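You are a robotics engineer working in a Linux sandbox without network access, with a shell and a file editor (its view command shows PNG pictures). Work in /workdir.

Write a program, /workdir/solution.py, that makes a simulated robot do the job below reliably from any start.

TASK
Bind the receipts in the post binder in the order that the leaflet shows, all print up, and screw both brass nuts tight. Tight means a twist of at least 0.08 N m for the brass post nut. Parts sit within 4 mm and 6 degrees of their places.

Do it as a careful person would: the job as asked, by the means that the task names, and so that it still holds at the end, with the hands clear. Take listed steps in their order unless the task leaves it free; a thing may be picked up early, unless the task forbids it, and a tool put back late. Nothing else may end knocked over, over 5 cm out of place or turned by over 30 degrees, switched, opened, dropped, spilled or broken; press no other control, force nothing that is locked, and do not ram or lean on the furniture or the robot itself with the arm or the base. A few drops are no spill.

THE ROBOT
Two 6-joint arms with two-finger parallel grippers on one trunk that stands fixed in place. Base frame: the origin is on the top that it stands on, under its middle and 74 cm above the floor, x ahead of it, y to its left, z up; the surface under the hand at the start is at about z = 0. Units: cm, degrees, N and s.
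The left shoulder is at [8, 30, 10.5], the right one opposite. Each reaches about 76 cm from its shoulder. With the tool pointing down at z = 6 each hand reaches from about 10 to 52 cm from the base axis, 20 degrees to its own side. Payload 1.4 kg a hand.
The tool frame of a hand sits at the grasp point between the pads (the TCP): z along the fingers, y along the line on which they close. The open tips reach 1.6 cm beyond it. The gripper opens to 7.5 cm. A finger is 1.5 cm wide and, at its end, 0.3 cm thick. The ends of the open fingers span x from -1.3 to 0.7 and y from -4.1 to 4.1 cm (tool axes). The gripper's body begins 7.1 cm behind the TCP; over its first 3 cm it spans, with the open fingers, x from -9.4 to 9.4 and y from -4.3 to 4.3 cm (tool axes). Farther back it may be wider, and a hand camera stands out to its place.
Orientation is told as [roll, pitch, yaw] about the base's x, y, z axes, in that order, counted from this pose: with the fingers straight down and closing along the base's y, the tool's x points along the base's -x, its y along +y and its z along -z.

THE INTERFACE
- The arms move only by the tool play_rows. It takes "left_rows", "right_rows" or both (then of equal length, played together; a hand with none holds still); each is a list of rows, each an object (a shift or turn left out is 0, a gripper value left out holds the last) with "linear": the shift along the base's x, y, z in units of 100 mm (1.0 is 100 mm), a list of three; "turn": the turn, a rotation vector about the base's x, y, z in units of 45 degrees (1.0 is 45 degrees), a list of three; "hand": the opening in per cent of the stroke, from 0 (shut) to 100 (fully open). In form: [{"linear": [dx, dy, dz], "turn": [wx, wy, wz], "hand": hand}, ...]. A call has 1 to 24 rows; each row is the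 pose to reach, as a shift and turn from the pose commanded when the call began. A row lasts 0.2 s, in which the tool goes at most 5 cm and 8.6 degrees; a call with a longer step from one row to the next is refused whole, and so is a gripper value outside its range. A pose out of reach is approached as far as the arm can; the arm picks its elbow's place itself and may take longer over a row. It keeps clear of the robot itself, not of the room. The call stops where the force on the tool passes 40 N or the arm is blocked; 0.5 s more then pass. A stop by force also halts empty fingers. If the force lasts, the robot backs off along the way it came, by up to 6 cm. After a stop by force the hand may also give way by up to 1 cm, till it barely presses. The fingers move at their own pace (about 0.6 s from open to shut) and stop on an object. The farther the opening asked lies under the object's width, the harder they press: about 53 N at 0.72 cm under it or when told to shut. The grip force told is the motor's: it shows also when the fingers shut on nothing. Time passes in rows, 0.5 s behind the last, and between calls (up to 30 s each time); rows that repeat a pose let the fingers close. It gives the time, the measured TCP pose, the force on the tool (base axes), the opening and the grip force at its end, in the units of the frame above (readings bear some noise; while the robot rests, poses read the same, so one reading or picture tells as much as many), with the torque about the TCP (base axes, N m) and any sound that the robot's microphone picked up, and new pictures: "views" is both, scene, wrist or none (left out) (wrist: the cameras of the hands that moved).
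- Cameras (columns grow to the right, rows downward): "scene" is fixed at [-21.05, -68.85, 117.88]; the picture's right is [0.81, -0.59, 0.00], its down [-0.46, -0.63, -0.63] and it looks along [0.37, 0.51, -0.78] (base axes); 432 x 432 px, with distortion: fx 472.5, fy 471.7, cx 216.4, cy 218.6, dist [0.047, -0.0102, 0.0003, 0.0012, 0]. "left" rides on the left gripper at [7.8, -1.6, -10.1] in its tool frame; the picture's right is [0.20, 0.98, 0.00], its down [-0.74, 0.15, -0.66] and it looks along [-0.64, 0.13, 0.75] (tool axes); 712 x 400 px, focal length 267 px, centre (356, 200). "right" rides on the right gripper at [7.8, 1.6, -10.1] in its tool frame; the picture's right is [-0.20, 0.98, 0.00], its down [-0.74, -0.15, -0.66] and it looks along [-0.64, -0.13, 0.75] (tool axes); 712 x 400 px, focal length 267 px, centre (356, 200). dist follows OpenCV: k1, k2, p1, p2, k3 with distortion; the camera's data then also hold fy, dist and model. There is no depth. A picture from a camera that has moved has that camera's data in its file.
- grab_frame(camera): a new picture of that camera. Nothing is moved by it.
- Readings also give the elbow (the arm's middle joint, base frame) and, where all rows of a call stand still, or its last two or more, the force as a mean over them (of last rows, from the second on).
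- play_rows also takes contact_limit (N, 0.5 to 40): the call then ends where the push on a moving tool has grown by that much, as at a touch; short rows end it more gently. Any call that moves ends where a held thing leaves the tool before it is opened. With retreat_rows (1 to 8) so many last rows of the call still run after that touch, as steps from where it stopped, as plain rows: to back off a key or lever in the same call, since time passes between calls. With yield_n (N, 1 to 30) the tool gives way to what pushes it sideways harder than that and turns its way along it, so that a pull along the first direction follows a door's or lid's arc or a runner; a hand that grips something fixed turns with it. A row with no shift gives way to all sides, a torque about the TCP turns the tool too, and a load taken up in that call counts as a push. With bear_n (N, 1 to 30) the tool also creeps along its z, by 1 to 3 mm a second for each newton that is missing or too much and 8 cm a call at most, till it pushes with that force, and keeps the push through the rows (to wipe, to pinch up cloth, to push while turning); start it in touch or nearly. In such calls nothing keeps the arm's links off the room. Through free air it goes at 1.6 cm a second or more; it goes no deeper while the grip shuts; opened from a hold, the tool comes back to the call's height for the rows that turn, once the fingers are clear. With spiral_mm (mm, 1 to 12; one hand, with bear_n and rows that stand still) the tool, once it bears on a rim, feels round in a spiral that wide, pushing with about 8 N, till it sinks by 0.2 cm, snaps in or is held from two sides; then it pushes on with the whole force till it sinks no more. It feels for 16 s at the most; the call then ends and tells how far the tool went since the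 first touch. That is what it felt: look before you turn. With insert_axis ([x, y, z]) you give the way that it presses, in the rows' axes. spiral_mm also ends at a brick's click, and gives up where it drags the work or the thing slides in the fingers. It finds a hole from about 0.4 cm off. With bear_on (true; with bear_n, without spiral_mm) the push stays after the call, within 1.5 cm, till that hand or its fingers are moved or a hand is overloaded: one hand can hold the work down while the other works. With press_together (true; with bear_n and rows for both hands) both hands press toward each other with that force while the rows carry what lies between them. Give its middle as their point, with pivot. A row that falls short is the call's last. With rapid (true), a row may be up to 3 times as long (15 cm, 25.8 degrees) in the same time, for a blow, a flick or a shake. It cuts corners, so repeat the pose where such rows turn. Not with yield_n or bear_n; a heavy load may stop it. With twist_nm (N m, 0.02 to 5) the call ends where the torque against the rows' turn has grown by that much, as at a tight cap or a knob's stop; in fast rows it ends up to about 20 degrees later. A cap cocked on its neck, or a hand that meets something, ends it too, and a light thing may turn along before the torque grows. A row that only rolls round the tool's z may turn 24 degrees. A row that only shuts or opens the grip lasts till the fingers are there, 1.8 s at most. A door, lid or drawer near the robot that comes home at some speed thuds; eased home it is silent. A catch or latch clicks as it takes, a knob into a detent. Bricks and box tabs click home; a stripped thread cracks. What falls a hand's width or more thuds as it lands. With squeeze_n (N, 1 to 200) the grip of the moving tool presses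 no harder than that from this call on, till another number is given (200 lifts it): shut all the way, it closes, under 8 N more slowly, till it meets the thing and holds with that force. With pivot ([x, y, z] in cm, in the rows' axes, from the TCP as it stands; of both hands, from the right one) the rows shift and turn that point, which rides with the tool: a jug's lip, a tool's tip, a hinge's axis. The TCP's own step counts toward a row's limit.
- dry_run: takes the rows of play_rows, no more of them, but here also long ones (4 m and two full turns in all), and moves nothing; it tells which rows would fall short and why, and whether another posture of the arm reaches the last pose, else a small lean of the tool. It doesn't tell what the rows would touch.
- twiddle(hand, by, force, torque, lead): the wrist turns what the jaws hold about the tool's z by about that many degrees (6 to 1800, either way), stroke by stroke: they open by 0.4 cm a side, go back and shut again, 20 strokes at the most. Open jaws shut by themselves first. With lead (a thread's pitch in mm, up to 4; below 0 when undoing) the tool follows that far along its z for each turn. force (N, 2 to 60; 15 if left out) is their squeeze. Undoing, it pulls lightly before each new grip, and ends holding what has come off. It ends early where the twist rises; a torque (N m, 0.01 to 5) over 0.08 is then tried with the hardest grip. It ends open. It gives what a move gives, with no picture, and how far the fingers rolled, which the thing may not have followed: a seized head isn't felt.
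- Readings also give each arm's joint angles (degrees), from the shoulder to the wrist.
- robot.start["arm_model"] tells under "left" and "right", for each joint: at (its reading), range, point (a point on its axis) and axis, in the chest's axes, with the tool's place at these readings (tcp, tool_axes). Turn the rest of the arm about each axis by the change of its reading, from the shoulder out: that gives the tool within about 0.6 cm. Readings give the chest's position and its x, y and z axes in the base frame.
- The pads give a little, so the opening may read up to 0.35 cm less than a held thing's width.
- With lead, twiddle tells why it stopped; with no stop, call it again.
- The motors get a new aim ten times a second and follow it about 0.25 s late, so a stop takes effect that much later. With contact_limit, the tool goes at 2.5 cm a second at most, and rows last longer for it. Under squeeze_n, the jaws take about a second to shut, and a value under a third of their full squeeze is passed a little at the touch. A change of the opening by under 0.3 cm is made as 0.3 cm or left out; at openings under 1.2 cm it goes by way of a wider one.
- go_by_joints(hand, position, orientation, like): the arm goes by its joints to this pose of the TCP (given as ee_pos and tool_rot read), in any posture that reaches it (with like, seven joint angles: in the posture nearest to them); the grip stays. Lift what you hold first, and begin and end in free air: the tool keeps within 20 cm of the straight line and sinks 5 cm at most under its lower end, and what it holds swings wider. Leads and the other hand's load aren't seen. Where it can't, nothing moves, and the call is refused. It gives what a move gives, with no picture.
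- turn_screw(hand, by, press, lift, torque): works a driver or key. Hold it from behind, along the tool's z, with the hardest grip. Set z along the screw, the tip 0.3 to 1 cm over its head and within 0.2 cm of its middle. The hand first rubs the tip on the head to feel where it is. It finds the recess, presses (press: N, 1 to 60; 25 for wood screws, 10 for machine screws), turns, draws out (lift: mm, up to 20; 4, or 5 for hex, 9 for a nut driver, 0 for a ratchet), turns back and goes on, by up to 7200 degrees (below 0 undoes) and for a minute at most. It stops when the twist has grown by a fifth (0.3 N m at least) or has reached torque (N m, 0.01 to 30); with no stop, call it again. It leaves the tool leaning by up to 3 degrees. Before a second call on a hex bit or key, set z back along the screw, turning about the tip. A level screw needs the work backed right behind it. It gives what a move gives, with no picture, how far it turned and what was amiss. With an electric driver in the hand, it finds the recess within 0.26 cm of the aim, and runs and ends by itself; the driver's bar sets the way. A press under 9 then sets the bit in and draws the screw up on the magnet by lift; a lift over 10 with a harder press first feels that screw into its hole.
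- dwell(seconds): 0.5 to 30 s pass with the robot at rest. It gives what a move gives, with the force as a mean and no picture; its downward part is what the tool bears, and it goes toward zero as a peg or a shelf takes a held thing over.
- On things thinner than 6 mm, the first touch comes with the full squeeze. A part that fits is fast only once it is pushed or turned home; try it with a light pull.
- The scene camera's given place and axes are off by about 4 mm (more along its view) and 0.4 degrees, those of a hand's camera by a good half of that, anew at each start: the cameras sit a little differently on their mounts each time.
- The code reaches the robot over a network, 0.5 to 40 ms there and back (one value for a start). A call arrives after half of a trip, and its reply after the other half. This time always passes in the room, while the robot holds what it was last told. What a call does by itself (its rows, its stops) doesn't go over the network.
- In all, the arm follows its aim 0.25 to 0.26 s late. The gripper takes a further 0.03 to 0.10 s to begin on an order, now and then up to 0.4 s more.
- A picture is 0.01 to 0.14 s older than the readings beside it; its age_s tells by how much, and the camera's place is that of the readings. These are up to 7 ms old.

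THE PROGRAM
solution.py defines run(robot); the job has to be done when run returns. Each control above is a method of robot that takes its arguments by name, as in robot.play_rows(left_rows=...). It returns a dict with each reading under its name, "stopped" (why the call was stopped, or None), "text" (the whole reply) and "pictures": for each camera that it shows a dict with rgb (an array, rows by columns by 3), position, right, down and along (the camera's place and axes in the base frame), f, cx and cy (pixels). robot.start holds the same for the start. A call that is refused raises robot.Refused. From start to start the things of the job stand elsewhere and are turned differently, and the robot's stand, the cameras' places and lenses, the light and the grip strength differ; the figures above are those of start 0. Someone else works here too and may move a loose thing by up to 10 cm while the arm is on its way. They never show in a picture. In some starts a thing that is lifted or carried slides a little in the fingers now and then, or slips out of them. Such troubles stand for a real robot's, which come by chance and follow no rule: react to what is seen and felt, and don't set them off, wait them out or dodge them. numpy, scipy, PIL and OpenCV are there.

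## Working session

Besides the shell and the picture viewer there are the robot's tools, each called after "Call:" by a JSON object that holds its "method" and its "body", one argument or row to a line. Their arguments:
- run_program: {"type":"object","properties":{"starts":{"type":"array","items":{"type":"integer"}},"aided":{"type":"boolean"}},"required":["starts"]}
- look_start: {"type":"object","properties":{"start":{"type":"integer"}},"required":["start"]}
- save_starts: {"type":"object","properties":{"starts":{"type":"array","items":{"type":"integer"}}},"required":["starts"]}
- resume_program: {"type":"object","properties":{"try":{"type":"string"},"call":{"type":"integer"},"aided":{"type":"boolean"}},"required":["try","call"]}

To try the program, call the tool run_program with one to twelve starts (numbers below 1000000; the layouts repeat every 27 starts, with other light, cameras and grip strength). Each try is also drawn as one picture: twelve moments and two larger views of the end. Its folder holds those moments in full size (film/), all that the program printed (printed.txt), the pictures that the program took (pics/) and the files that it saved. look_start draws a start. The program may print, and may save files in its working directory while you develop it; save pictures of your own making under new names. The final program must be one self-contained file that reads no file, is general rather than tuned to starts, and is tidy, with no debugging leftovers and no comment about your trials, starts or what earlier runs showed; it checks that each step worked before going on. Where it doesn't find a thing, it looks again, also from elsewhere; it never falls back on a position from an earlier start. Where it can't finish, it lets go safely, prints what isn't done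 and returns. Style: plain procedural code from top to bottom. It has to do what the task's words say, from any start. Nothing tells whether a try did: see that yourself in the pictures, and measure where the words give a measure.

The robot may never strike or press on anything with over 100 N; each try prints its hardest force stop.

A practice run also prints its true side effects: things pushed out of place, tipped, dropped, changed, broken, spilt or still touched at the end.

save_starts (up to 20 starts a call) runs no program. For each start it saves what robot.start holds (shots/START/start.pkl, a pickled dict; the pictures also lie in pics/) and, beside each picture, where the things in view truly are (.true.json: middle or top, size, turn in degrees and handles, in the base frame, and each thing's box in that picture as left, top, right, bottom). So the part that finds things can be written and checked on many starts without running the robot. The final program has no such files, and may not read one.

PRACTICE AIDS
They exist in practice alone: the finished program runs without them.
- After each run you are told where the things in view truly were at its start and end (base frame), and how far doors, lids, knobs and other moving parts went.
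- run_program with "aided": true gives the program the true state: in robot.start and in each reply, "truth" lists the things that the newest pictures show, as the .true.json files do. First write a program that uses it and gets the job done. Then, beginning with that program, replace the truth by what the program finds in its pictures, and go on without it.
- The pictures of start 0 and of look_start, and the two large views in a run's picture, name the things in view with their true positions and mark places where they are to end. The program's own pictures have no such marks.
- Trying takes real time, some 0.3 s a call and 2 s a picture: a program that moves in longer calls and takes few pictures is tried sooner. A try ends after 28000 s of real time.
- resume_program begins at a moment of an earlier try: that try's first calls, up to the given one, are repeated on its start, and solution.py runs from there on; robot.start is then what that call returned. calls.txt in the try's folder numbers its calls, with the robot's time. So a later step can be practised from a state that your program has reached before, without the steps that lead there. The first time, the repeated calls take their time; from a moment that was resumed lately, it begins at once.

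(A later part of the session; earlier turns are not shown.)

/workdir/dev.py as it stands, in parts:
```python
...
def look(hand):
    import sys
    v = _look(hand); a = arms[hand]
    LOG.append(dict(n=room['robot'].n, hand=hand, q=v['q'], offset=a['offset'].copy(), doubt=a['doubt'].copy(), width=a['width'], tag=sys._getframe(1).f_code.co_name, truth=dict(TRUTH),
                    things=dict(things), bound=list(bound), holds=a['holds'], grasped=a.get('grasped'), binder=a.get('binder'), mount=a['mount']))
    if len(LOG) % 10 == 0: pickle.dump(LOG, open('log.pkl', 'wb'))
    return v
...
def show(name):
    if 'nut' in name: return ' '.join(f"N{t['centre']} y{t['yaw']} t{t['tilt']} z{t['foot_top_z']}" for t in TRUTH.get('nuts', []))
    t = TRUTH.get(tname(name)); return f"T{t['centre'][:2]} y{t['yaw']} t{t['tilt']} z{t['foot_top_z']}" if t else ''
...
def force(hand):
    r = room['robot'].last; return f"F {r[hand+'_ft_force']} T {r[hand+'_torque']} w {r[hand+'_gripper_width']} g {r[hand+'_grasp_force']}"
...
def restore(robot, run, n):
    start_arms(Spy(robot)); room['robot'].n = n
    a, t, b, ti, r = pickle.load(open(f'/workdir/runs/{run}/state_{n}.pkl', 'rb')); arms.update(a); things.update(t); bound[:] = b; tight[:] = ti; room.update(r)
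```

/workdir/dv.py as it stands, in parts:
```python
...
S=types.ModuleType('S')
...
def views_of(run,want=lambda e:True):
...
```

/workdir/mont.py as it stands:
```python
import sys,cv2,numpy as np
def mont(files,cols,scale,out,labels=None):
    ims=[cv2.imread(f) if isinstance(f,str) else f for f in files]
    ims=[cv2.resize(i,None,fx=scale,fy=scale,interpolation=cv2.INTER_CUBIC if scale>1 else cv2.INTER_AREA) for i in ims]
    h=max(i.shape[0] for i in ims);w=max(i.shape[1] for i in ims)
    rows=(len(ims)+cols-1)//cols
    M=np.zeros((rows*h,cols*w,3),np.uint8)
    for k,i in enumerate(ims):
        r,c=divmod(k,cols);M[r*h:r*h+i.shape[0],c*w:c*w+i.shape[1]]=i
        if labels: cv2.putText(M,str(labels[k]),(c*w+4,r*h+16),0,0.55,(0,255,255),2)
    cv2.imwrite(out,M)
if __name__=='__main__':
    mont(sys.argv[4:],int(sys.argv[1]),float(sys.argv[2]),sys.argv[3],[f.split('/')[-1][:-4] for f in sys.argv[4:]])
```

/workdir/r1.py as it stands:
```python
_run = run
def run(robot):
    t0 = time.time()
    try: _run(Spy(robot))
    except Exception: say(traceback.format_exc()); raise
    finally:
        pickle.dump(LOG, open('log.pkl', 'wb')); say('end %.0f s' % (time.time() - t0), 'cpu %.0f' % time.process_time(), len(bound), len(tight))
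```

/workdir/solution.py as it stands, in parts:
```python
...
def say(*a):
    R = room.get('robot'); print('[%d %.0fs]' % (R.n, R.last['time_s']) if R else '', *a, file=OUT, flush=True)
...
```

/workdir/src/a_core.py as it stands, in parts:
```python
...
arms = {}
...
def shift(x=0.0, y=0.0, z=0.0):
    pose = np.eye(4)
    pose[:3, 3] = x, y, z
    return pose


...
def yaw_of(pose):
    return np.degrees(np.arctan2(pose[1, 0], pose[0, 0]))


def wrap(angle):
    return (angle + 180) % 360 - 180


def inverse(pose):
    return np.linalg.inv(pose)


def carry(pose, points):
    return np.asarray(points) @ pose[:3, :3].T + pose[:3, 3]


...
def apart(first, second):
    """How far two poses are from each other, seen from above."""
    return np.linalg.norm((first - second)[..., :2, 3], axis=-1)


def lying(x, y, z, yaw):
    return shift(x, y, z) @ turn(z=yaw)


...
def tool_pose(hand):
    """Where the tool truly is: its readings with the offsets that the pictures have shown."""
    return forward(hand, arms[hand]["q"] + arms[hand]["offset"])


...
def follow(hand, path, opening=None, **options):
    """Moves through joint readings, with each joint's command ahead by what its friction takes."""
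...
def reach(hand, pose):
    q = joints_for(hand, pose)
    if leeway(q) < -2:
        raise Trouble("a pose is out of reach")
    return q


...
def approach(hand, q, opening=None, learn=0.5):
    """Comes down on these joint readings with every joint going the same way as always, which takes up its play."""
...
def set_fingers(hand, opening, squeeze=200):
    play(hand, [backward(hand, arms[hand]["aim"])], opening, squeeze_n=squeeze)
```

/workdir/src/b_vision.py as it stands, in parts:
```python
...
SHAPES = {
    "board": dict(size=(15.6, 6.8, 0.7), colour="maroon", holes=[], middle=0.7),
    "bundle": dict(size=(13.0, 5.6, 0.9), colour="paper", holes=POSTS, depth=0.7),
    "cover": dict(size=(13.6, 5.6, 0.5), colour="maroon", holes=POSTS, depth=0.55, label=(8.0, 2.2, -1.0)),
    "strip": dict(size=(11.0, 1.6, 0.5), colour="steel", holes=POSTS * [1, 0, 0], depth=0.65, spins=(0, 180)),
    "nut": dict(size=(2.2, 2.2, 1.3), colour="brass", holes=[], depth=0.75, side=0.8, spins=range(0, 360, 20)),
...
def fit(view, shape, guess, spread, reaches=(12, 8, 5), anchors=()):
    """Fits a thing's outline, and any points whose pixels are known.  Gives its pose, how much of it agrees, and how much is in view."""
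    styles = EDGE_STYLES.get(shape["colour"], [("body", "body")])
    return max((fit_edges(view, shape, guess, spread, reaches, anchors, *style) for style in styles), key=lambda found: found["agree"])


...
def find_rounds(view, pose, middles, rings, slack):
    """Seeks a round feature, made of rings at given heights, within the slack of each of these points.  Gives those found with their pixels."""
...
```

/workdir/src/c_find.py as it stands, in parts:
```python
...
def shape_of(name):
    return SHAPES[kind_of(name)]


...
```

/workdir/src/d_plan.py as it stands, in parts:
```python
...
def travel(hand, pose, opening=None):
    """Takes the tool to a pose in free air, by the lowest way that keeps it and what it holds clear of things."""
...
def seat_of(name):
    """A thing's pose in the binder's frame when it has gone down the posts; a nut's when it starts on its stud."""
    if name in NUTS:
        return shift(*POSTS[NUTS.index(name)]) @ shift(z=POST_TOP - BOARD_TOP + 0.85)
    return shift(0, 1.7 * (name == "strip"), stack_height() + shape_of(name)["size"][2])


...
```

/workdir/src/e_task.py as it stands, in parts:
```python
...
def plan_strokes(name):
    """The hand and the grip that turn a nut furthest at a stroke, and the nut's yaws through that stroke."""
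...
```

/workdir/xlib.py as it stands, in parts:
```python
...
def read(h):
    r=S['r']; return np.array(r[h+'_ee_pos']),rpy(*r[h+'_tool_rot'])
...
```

View /workdir/v/a.png

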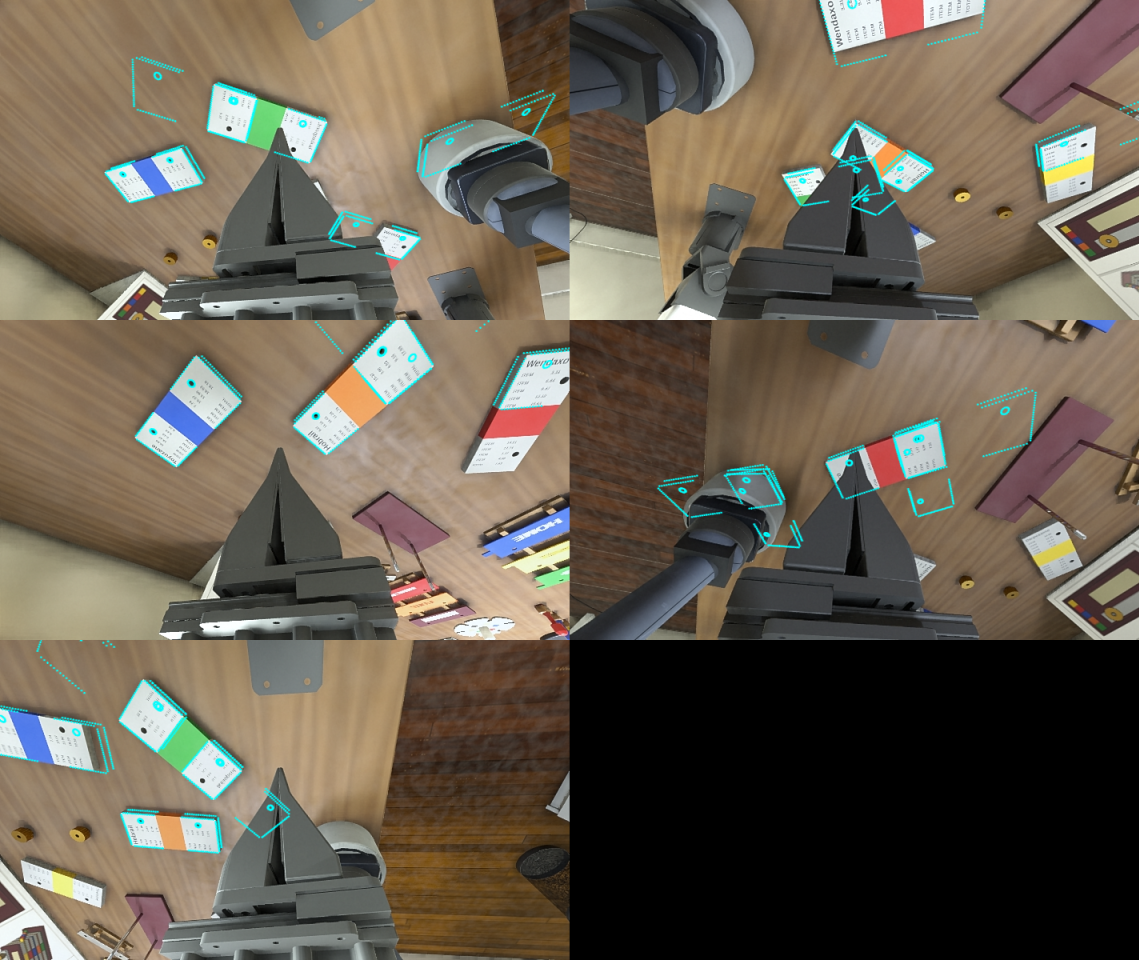

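```bash
cd /workdir && ls runs/029_start61 | grep state | sort -t_ -k2 -n | tr '\n' ' ' | cut -c1-600; cat > s2.py <<'E'
def run(robot):
    restore(robot, '029_start61', 765)
    name = 'first nut'
    hand, grip, yaws = plan_strokes(name)
    centre = (arms[hand]["binder"] @ seat_of(name))[:3, 3] - [0, 0, .45]
    y0 = yaws[12]
    travel(hand, lying(*centre, y0) @ shift(z=2) @ grip, 5.0)
    def trial(squeeze, twist, press):
        nonlocal centre
        for k in range(2):
            approach(hand, reach(hand, lying(*centre, y0) @ grip), learn=0.4)
            err = (tool_pose(hand) - lying(*centre, y0) @ grip)[:3, 3]
            if k == 0: centre = fit(look(hand), SHAPES["nut"], shift(*centre), [0.4, 0.4, 0.3, 1, 1, 0.1], (8, 5))['pose'][:3, 3]
            say('   err', err, show('nut')[-38:], show('board'))
        set_fingers(hand, 0, squeeze); f0 = force(hand)
        stroke = [reach(hand, lying(*centre, y0 - a) @ shift(z=-press) @ grip) for a in [0, 0] * bool(press) + list(range(2, 20, 2))]
        ok = follow(hand, stroke, twist_nm=twist)
        say('TRIAL', squeeze, twist, press, 'stopped' if not ok else 'ran', 'turned %.1f' % wrap(yaw_of(tool_pose(hand) @ inverse(grip)) - y0), force(hand), 'before', f0)
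        set_fingers(hand, 5.0)
        follow(hand, [reach(hand, lying(*centre, y0) @ shift(z=.3) @ grip)])
        return not ok
    for squeeze, press in ((12, 0), (20, 0), (28, 0), (40, 0), (40, 1.5), (28, 1.5)):
        for twist in (.06, .09, .12, .16, .21, .27, .35):
            if twist < squeeze / 400: continue
            if not trial(squeeze, twist, press): break
    look(hand); say('end', show('nut'), show('board'))
E
./mk r1.py s2.py
```

```text
state_63.pkl state_86.pkl state_95.pkl state_120.pkl state_142.pkl state_165.pkl state_176.pkl state_189.pkl state_209.pkl state_219.pkl state_268.pkl state_277.pkl state_299.pkl state_317.pkl state_352.pkl state_373.pkl state_410.pkl state_430.pkl state_453.pkl state_485.pkl state_509.pkl state_529.pkl state_532.pkl state_765.pkl state_926.pkl state_1105.pkl state_1272.pkl state_1439.pkl state_1604.pkl state_1765.pkl state_1950.pkl state_2111.pkl state_2278.pkl state_2311.pkl state_2485.pkl state_2650.pkl state_2811.pkl state_2980.pkl state_3149.pkl state_3324.pkl state_3497.pkl state_3676.pk
```

Call:
{"method": "resume_program", "body": {
  "try": "029_start61",
  "call": 765,
  "aided": true
}}

```text
start 61: the program crashed; ended at 1830 s after 146 calls; force stops 1, the hardest at 42 N; side effects: rb nut1 is still touched; picture: runs/030_start61/film.png
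truly, at the start (base frame, cm): green tab card middle [20.1, 49.8, 1.4], turned 3.0 degrees; green banded receipt bundle middle [17.9, -15.5, 0.5], turned -49.0 degrees; orange tab card middle [46.7, 43.2, 1.4], turned -5.0 degrees; orange banded receipt bundle middle [22.9, -3.7, 0.5], turned 174.0 degrees; blue tab card middle [21.1, 32.6, 1.4], turned 3.0 degrees; blue banded receipt bundle middle [35.8, -17.1, 0.5], turned 167.0 degrees; red tab card middle [46.0, 34.7, 1.4], turned -5.0 degrees; red banded receipt bundle middle [14.5, 11.7, 0.5], turned 42.0 degrees; yellow tab card middle [20.6, 41.2, 1.4], turned 3.0 degrees; yellow banded receipt bundle middle [45.8, 6.9, 0.5], turned -28.0 degrees; binder front cover middle [46.8, 51.9, 1.6], turned -5.0 degrees; steel clamp strip middle [45.1, 23.0, 1.6], turned -56.0 degrees; brass post nut middle [36.9, -3.7, 0.7], turned 48.0 degrees; brass post nut middle [46.5, -3.5, 0.7], turned 163.0 degrees; bar rest middle [45.1, 23.0, 0.7], turned -56.0 degrees; binder back board middle [32.5, 17.4, 4.1], turned -90.0 degrees
truly, at the end (base frame, cm): green tab card middle [31.3, 17.5, 0.8], turned -108.0 degrees; green banded receipt bundle middle [31.6, 18.3, 1.3], turned -108.0 degrees; orange tab card middle [31.4, 17.5, 1.9], turned -108.0 degrees; orange banded receipt bundle middle [31.6, 18.3, 2.4], turned -108.0 degrees; blue tab card middle [31.5, 17.5, 3.0], turned -108.0 degrees; blue banded receipt bundle middle [31.6, 18.3, 3.5], turned -108.0 degrees; red tab card middle [31.4, 17.7, 4.0], turned -108.0 degrees; red banded receipt bundle middle [31.6, 18.3, 4.6], turned -108.0 degrees; yellow tab card middle [31.5, 17.5, 5.1], turned -108.0 degrees; yellow banded receipt bundle middle [31.7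, 18.3, 5.7], turned -108.0 degrees; binder front cover middle [31.7, 18.3, 6.4], turned -108.0 degrees; steel clamp strip middle [33.3, 17.7, 6.9], turned -108.0 degrees; brass post nut middle [36.9, -3.7, 0.7], turned 48.0 degrees; brass post nut middle [34.5, 21.5, 8.0], turned 176.0 degrees; binder back board middle [31.5, 17.7, 4.1], turned -108.0 degrees; black gear middle [25.5, -43.0, 1.0], turned -90.0 degrees
Traceback (most recent call last):
  File "solution.py", line 1734, in run
    if not trial(squeeze, twist, press): break
           ~~~~~^^^^^^^^^^^^^^^^^^^^^^^
  File "solution.py", line 1728, in trial
    set_fingers(hand, 5.0)
    ~~~~~~~~~~~^^^^^^^^^^^
  File "solution.py", line 257, in set_fingers
    play(hand, [backward(hand, arms[hand]["aim"])], opening, squeeze_n=squeeze)
    ~~~~^^^^^^^^^^^^^^^^^^^^^^^^^^^^^^^^^^^^^^^^^^^^^^^^^^^^^^^^^^^^^^^^^^^^^^^
  File "solution.py", line 181, in play
    reply = room["robot"].play_rows(**{hand + "_rows": rows}, **options)
  File "solution.py", line 1655, in call
    if time.time() - T0 > LIMIT: raise Enough()
                                 ^^^^^^^^^^^^^^
<run_path>.Enough
```

```bash
cd /workdir; ./nt 030 0 9999 200 210 | grep -v '!!' | cut -c1-200 | head -70
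```

```text
[768] err [-0.01 0.06 -0.15] 4.1, 21.8, 8.0] y-167.0 t0 z[7.4, 8.7] T[32.3, 17.2] y-91.0 t0 z[0.0, 8.3]
[769] err [0.1 0.11 0.06] 4.1, 21.8, 8.0] y-167.0 t0 z[7.4, 8.7] T[32.3, 17.2] y-91.0 t0 z[0.0, 8.3]
[771] TRIAL 12 0.06 0 stopped turned -0.9 F [2.7, 0.2, 0.7] T [-0.06, -0.03, -0.08] w 2.03 g 15.4 before F [-0.2, 1.0, 4.4] T [-0.04, 0.0, 0.04] w 2.02 g 14.8
[775] err [0.05 0.03 0.03] 4.1, 21.8, 8.0] y-167.0 t0 z[7.4, 8.7] T[32.3, 17.2] y-91.0 t0 z[0.0, 8.3]
[776] err [ 0.03 -0.01 -0.09] 4.1, 21.8, 8.0] y-167.0 t0 z[7.4, 8.7] T[32.3, 17.2] y-91.0 t0 z[0.0, 8.3]
[778] TRIAL 12 0.09 0 stopped turned -8.8 F [1.1, 0.5, 0.4] T [-0.03, 0.12, -0.08] w 2.11 g 10.2 before F [0.8, 1.1, 3.8] T [-0.1, -0.06, -0.09] w 2.05 g 7.7
[782] err [ 0.03 -0.05 0.1 ] 4.1, 21.8, 8.0] y-167.0 t0 z[7.4, 8.7] T[32.3, 17.2] y-91.0 t0 z[0.0, 8.3]
[783] err [-0.02 0.07 -0.04] 4.1, 21.8, 8.0] y-167.0 t0 z[7.4, 8.7] T[32.3, 17.2] y-91.0 t0 z[0.0, 8.3]
[785] TRIAL 12 0.12 0 stopped turned -2.4 F [1.6, 0.0, 0.6] T [-0.03, 0.04, -0.09] w 2.05 g 16.8 before F [0.7, 1.0, 4.4] T [-0.1, 0.05, 0.0] w 2.03 g 14.9
[789] err [0.09 0.11 0. ] 4.1, 21.8, 8.0] y-167.0 t0 z[7.4, 8.7] T[32.3, 17.2] y-91.0 t0 z[0.0, 8.3]
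[790] err [0.04 0.05 0.06] 4.1, 21.8, 8.0] y-167.0 t0 z[7.4, 8.7] T[32.3, 17.2] y-91.0 t0 z[0.0, 8.3]
[792] TRIAL 12 0.16 0 ran turned -17.1 F [-7.9, 4.0, -3.3] T [-0.07, -0.03, 0.16] w 2.12 g 14.1 before F [0.4, 1.4, 3.8] T [-0.08, -0.05, 0.02] w 2.03 g 14.1
[796] err [ 0.02 -0.01 0.06] 4.1, 21.8, 8.0] y-167.0 t0 z[7.4, 8.7] T[32.3, 17.2] y-91.0 t0 z[0.0, 8.3]
[797] err [-0.08 -0.09 0.16] 4.1, 21.8, 8.0] y-167.0 t0 z[7.4, 8.7] T[32.3, 17.2] y-91.0 t0 z[0.0, 8.3]
[799] TRIAL 20 0.06 0 stopped turned -4.5 F [1.2, -0.2, 0.1] T [0.08, 0.05, -0.06] w 2.05 g 19.7 before F [1.2, 0.4, 3.4] T [-0.03, 0.06, 0.04] w 2.02 g 16.0
[803] err [ 0.08 0.04 -0.13] 4.1, 21.8, 8.0] y-167.0 t0 z[7.4, 8.7] T[32.3, 17.2] y-91.0 t0 z[0.0, 8.3]
[804] err [-0.05 0.1 -0.1 ] 4.1, 21.8, 8.0] y-167.0 t0 z[7.4, 8.7] T[32.3, 17.2] y-91.0 t0 z[0.0, 8.3]
[806] TRIAL 20 0.09 0 stopped turned -1.4 F [1.3, -0.4, 0.1] T [0.01, 0.02, -0.07] w 2.03 g 17.3 before F [2.0, 2.2, 5.1] T [-0.14, -0.04, 0.0] w 2.02 g 16.7
[810] err [-0.13 -0.03 0.04] 4.1, 21.8, 8.0] y-167.0 t0 z[7.4, 8.7] T[32.3, 17.2] y-91.0 t0 z[0.0, 8.3]
[811] err [ 0.03 -0.07 -0.05] 4.1, 21.8, 8.0] y-167.0 t0 z[7.4, 8.7] T[32.3, 17.2] y-91.0 t0 z[0.0, 8.3]
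[813] TRIAL 20 0.12 0 stopped turned -1.4 F [2.3, 0.9, 0.5] T [-0.02, 0.03, -0.11] w 2.03 g 18.2 before F [-0.7, 2.4, 4.1] T [-0.12, -0.12, -0.03] w 2.03 g 16.1
[817] err [-0.04 0.03 0.01] 4.1, 21.8, 8.0] y-167.0 t0 z[7.4, 8.7] T[32.3, 17.2] y-91.0 t0 z[0.0, 8.3]
[818] err [-0.05 -0.09 -0.06] 4.1, 21.8, 8.0] y-167.0 t0 z[7.4, 8.7] T[32.3, 17.2] y-91.0 t0 z[0.0, 8.3]
[820] TRIAL 20 0.16 0 stopped turned -2.3 F [1.1, 0.3, -1.0] T [-0.05, 0.01, -0.09] w 2.03 g 17.9 before F [3.0, 0.8, 5.7] T [-0.09, 0.03, -0.02] w 2.03 g 16.2
[824] err [ 0.01 -0.05 0.05] 4.1, 21.8, 8.0] y-167.0 t0 z[7.4, 8.7] T[32.3, 17.2] y-91.0 t0 z[0.0, 8.3]
[825] err [ 0.02 -0.02 0.06] 4.1, 21.8, 8.0] y-167.0 t0 z[7.4, 8.7] T[32.3, 17.2] y-91.0 t0 z[0.0, 8.3]
[827] TRIAL 20 0.21 0 ran turned -16.6 F [-8.2, 2.6, -2.8] T [0.04, -0.1, 0.23] w 2.11 g 21.6 before F [-0.6, 2.3, 3.7] T [-0.1, -0.09, -0.02] w 2.02 g 17.1
[831] err [ 0.06 -0.02 0.07] 4.1, 21.8, 8.0] y-167.0 t0 z[7.4, 8.7] T[32.3, 17.2] y-91.0 t0 z[0.0, 8.3]
[832] err [0.15 0.11 0.03] 4.1, 21.8, 8.0] y-167.0 t0 z[7.4, 8.7] T[32.3, 17.2] y-91.0 t0 z[0.0, 8.3]
[834] TRIAL 28 0.09 0 stopped turned -1.3 F [1.6, -0.8, 0.3] T [-0.15, -0.11, -0.07] w 2.02 g 26.7 before F [-3.0, 1.4, 2.4] T [-0.04, -0.09, 0.01] w 2.0 g 25.0
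[838] err [-0.01 -0.02 0. ] 4.1, 21.8, 8.0] y-167.0 t0 z[7.4, 8.7] T[32.3, 17.2] y-91.0 t0 z[0.0, 8.3]
[839] err [ 0.07 -0.01 0.08] 4.1, 21.8, 8.0] y-167.0 t0 z[7.4, 8.7] T[32.3, 17.2] y-91.0 t0 z[0.0, 8.3]
[841] TRIAL 28 0.12 0 stopped turned -1.0 F [0.9, 0.4, 0.4] T [-0.01, 0.08, -0.07] w 2.02 g 25.6 before F [-0.3, 1.2, 4.4] T [-0.15, -0.09, -0.05] w 2.0 g 24.7
[845] err [-0.02 0.04 -0.01] 4.1, 21.8, 8.0] y-167.0 t0 z[7.4, 8.7] T[32.3, 17.2] y-91.0 t0 z[0.0, 8.3]
[846] err [-0.07 0. -0.05] 4.1, 21.8, 8.0] y-167.0 t0 z[7.4, 8.7] T[32.3, 17.2] y-91.0 t0 z[0.0, 8.3]
[848] TRIAL 28 0.16 0 stopped turned -1.2 F [2.4, -1.1, 1.2] T [0.0, 0.05, -0.08] w 2.02 g 26.0 before F [-1.4, 2.3, 3.4] T [-0.13, -0.13, -0.04] w 2.0 g 25.7
[852] err [-0.08 0. -0.1 ] 4.1, 21.8, 8.0] y-167.0 t0 z[7.4, 8.7] T[32.3, 17.2] y-91.0 t0 z[0.0, 8.3]
[853] err [ 0.03 -0.08 -0.14] 4.1, 21.8, 8.0] y-167.0 t0 z[7.4, 8.7] T[32.3, 17.2] y-91.0 t0 z[0.0, 8.3]
[855] TRIAL 28 0.21 0 stopped turned -2.8 F [2.3, 0.5, 0.1] T [-0.09, -0.09, -0.06] w 2.0 g 27.8 before F [-0.9, 1.8, 3.9] T [-0.11, 0.04, -0.06] w 2.0 g 28.1
[859] err [-0.09 0.07 0.09] 4.2, 21.7, 8.0] y-170.0 t0 z[7.4, 8.7] T[32.2, 17.3] y-94.0 t0 z[0.0, 8.3]
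[860] err [-0.17 0.06 -0.09] 4.2, 21.7, 8.0] y-170.0 t0 z[7.4, 8.7] T[32.2, 17.3] y-94.0 t0 z[0.0, 8.3]
[862] TRIAL 28 0.27 0 stopped turned -2.7 F [1.1, -0.5, 0.2] T [-0.03, 0.05, -0.02] w 2.0 g 28.6 before F [-3.3, 2.3, 1.6] T [-0.08, -0.07, -0.05] w 1.98 g 28.2
[866] err [ 0.15 -0.07 -0.09] 4.3, 21.7, 8.0] y-170.0 t0 z[7.4, 8.7] T[32.2, 17.3] y-94.0 t0 z[0.0, 8.3]
[867] err [ 0.03 0.08 -0.04] 4.3, 21.7, 8.0] y-170.0 t0 z[7.4, 8.7] T[32.2, 17.3] y-94.0 t0 z[0.0, 8.3]
[869] TRIAL 28 0.35 0 ran turned -16.3 F [-6.4, 2.9, -3.7] T [0.06, 0.04, 0.34] w 2.09 g 31.7 before F [-2.8, 1.1, 2.7] T [-0.09, -0.06, -0.07] w 1.98 g 25.6
[873] err [ 0.21 -0.27 0.26] 4.3, 21.7, 8.0] y-170.0 t0 z[7.4, 8.7] T[32.2, 17.3] y-95.0 t0 z[0.0, 8.3]
[874] err [ 0.27 -0.22 0.25] 4.3, 21.7, 8.0] y-170.0 t0 z[7.4, 8.7] T[32.2, 17.3] y-95.0 t0 z[0.0, 8.3]
[876] TRIAL 40 0.12 0 stopped turned -1.3 F [-0.1, 0.1, -0.7] T [0.06, 0.08, -0.09] w 1.96 g 33.5 before F [1.6, 1.6, 6.2] T [-0.1, 0.03, 0.0] w 1.94 g 33.9
[880] err [-0.09 0.27 -0.12] 4.3, 21.7, 8.0] y-171.0 t0 z[7.4, 8.7] T[32.2, 17.3] y-95.0 t0 z[0.0, 8.3]
[881] err [-0.14 0.06 -0.04] 4.3, 21.7, 8.0] y-171.0 t0 z[7.4, 8.7] T[32.2, 17.3] y-95.0 t0 z[0.0, 8.3]
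[883] TRIAL 40 0.16 0 stopped turned -1.1 F [2.2, 0.3, 0.4] T [-0.07, 0.01, -0.1] w 1.96 g 33.8 before F [-1.5, 1.9, 3.7] T [-0.15, -0.06, -0.01] w 1.96 g 33.6
[887] err [-0.09 -0. -0.06] 4.3, 21.7, 8.0] y-171.0 t0 z[7.4, 8.7] T[32.2, 17.3] y-95.0 t0 z[0.0, 8.3]
[888] err [ 0.01 -0.06 -0.01] 4.3, 21.7, 8.0] y-171.0 t0 z[7.4, 8.7] T[32.2, 17.3] y-95.0 t0 z[0.0, 8.3]
[890] TRIAL 40 0.21 0 stopped turned -1.7 F [2.5, -0.4, 0.9] T [-0.05, 0.01, -0.1] w 1.98 g 33.8 before F [0.0, 1.3, 4.1] T [-0.07, -0.02, -0.03] w 1.96 g 33.9
[894] err [-0.11 0.04 -0.03] 4.4, 21.7, 8.0] y-171.0 t0 z[7.4, 8.7] T[32.3, 17.3] y-96.0 t0 z[0.0, 8.3]
[895] err [-0.15 0.03 -0.03] 4.4, 21.7, 8.0] y-171.0 t0 z[7.4, 8.7] T[32.3, 17.3] y-96.0 t0 z[0.0, 8.3]
[897] TRIAL 40 0.27 0 stopped turned -2.7 F [2.0, 0.3, 0.2] T [-0.05, 0.02, -0.08] w 1.98 g 34.4 before F [-1.5, 1.1, 3.4] T [-0.13, -0.1, 0.0] w 1.96 g 33.7
[901] err [-0.1 0.07 -0.16] 4.5, 21.7, 8.0] y-172.0 t0 z[7.4, 8.7] T[32.3, 17.3] y-96.0 t0 z[0.0, 8.3]
[902] err [0.12 0.1 0.01] 4.5, 21.7, 8.0] y-172.0 t0 z[7.4, 8.7] T[32.3, 17.3] y-96.0 t0 z[0.0, 8.3]
[904] TRIAL 40 0.35 0 ran turned -15.6 F [-6.5, 2.2, -4.6] T [-0.02, -0.02, 0.46] w 1.98 g 34.4 before F [1.1, 0.6, 4.0] T [-0.06, 0.03, -0.01] w 1.96 g 33.8
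[908] err [-0.05 0.15 0.15] 34.5, 21.5, 8.0] y176.0 t0 z[7.4, 8.7] T[31.5, 17.7] y-108.0 t0 z[0.0, 8.3]
[909] err [ 0.08 -0.04 0.17] 34.5, 21.5, 8.0] y176.0 t0 z[7.4, 8.7] T[31.5, 17.7] y-108.0 t0 z[0.0, 8.3]
[911] TRIAL 40 0.12 1.5 stopped turned -13.0 F [-0.6, -0.3, 1.5] T [0.09, 0.01, -0.03] w 1.96 g 34.6 before F [1.5, 2.1, 3.2] T [-0.11, 0.03, -0.13] w 2.05 g 33.8
```

```bash
cd /workdir
cat > t44.py <<'E'
from dv import *
import re
out=[];S.note=lambda tag,name,*a: out.append((tag,name,a))
for run in sys.argv[1:]:
    d=glob.glob(f'/workdir/runs/{run}*')[0];txt=open(d+'/notes.txt').read()
    pressed={int(m)+1 for m in re.findall(r'\[(\d+) \d+s\] press',txt)}
    P=[];N=[]
    for v in views_of(run,lambda e:e['tag']=='see_held' and e['holds'] not in S.NUTS and e['binder'] is not None and e['n']<640):
        e=v['log'];n=e['holds'];sh=S.shape_of(n);exp=S.tool_pose(v['hand'])@e['grasped']
        if S.apart(exp,e['binder'])>3: continue
        f=S.fit(v,sh,exp,[1,.3,.35,2,4,3]);pose=f['pose'];out.clear()
        h=S.POST_TOP-S.BOARD_TOP-.4+e['binder'][2,3]-pose[2,3]
        if e['n'] not in pressed: h=.9
        S.find_rounds(v,S.shift(z=h),S.carry(pose,sh['holes']),S.STUD_RINGS,.7)
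        sc=np.array([o[2][1] for o in out])
        (P if e['n'] in pressed else N).append(f"{e['n']}{n[:2]}{n.split()[-1][0]} {h:.1f} {sc[0]:.2f}/{sc[1]:.2f}")
    print(run,'POS',' | '.join(P));print('NEG',' | '.join(x.split(' ',2)[0][-3:]+' '+x.split()[-1] for x in N))
    print('studs',' '.join(re.findall(r'stud  ?\[.*\] (\S+)',txt)[:70]))
E
python3 t44.py 029_start54 029_start59 029_start61 | cut -c1-900
```

```text
029_start54 POS 46grc 1.2 0.60/0.52 | 83grb 0.7 0.66/0.61 | 107orc 1.6 0.61/0.43 | 148orb 1.1 0.66/0.39 | 175blc 1.4 0.57/0.53
NEG grc 0.05/0.09 | grc 0.13/0.09 | grb 0.21/0.11 | orc 0.15/0.14 | orb 0.19/0.16 | blc 0.07/0.10 | blc 0.16/0.10
studs 0.58 0.67 0.57 0.65 0.6 0.66 0.56 0.47 0.55 0.64 0.55 0.6 0.35 0.61 0.59 0.55 0.46 0.68 0.41 0.62 0.37 0.62 0.58 0.59
029_start59 POS 58grc 1.7 0.49/0.44 | 93grb 0.6 0.41/0.46 | 119orc 2.6 0.46/0.55 | 141orb 0.8 0.51/0.64 | 164blc 3.0 0.62/0.51 | 215blb 0.4 0.26/0.29
NEG grc 0.07/0.16 | grb 0.14/0.44 | orc 0.10/0.13 | orc 0.12/0.10 | orb 0.16/0.16 | blc 0.08/0.17 | blb 0.17/0.16 | blb 0.28/0.21 | blb 0.25/0.18 | blb 0.24/0.19 | blb 0.23/0.18 | blb 0.27/0.17 | blb 0.27/0.17 | blb 0.29/0.19
studs 0.43 0.33 0.45 0.45 0.49 0.42 0.66 0.5 0.67 0.53 0.53 0.7 0.48 0.51 0.29 0.44 0.32 0.31 0.53 0.38 0.54 0.41 0.45 0.37 0.46 0.43 0.21 0.25 0.2 0.21 0.32 0.12 0.18 0.2 0.23 0.12 0.17 0.2 0.28 0.09 0.15 0.18 0.19 0.22 0.3 0.15 0.18 0.19 0.27 0.15 0.18 0.21 0.23 0.11 0.19 0.17 0.09 0.01 0.28 0.11 0.15 0.01 0.29 0.11 0.16 0.01 0.29 0.13 0.16 0.02
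029_start61 POS 82grc 1.6 0.60/0.35 | 116grb 0.7 0.43/0.52 | 138orc 2.6 0.61/0.28 | 161orb 0.7 0.66/0.66 | 295blc 1.3 0.51/0.60 | 348blb 1.0 0.69/0.56 | 369rec 1.7 0.63/0.45 | 406reb 0.8 0.66/0.39 | 426yec 1.7 0.64/0.50 | 449yeb 0.9 0.63/0.44 | 481coc 1.0 0.65/0.68 | 505sts 0.5 0.47/0.56
NEG grc 0.06/0.11 | grb 0.12/0.18 | orc 0.11/0.09 | orb 0.18/0.20 | blc 0.01/0.09 | blc 0.43/0.11 | blb 0.22/0.16 | blb 0.49/0.16 | rec 0.07/0.10 | reb 0.20/0.16 | yec 0.39/0.13 | yeb 0.12/0.18 | coc 0.12/0.10 | coc 0.11/0.07 | coc 0.12/0.07 | sts 0.26/0.13
studs 0.44 0.7 0.51 0.75 0.6 0.73 0.62 0.75 0.64 0.73 0.64 0.79 0.42 0.72 0.55 0.75 0.67 0.65 0.58 0.66 0.5 0.75 0.54 0.68 0.49 0.68 0.56 0.71 0.54 0.63 0.58 0.52 0.64 0.7 0.58 0.53 0.54 0.68 0.71 0.74 0.65 0.78 0.47 0.55 0.56 0.44 0.66 0.68 0.5 0.65 0.66 0.49 0.64 0.41 0.66 0.79 0.74 0.77 0.61 0.95 0.61 0.57 0.54 0.45 0.51 0.6 0.52 0.0 0.0 0.54
```

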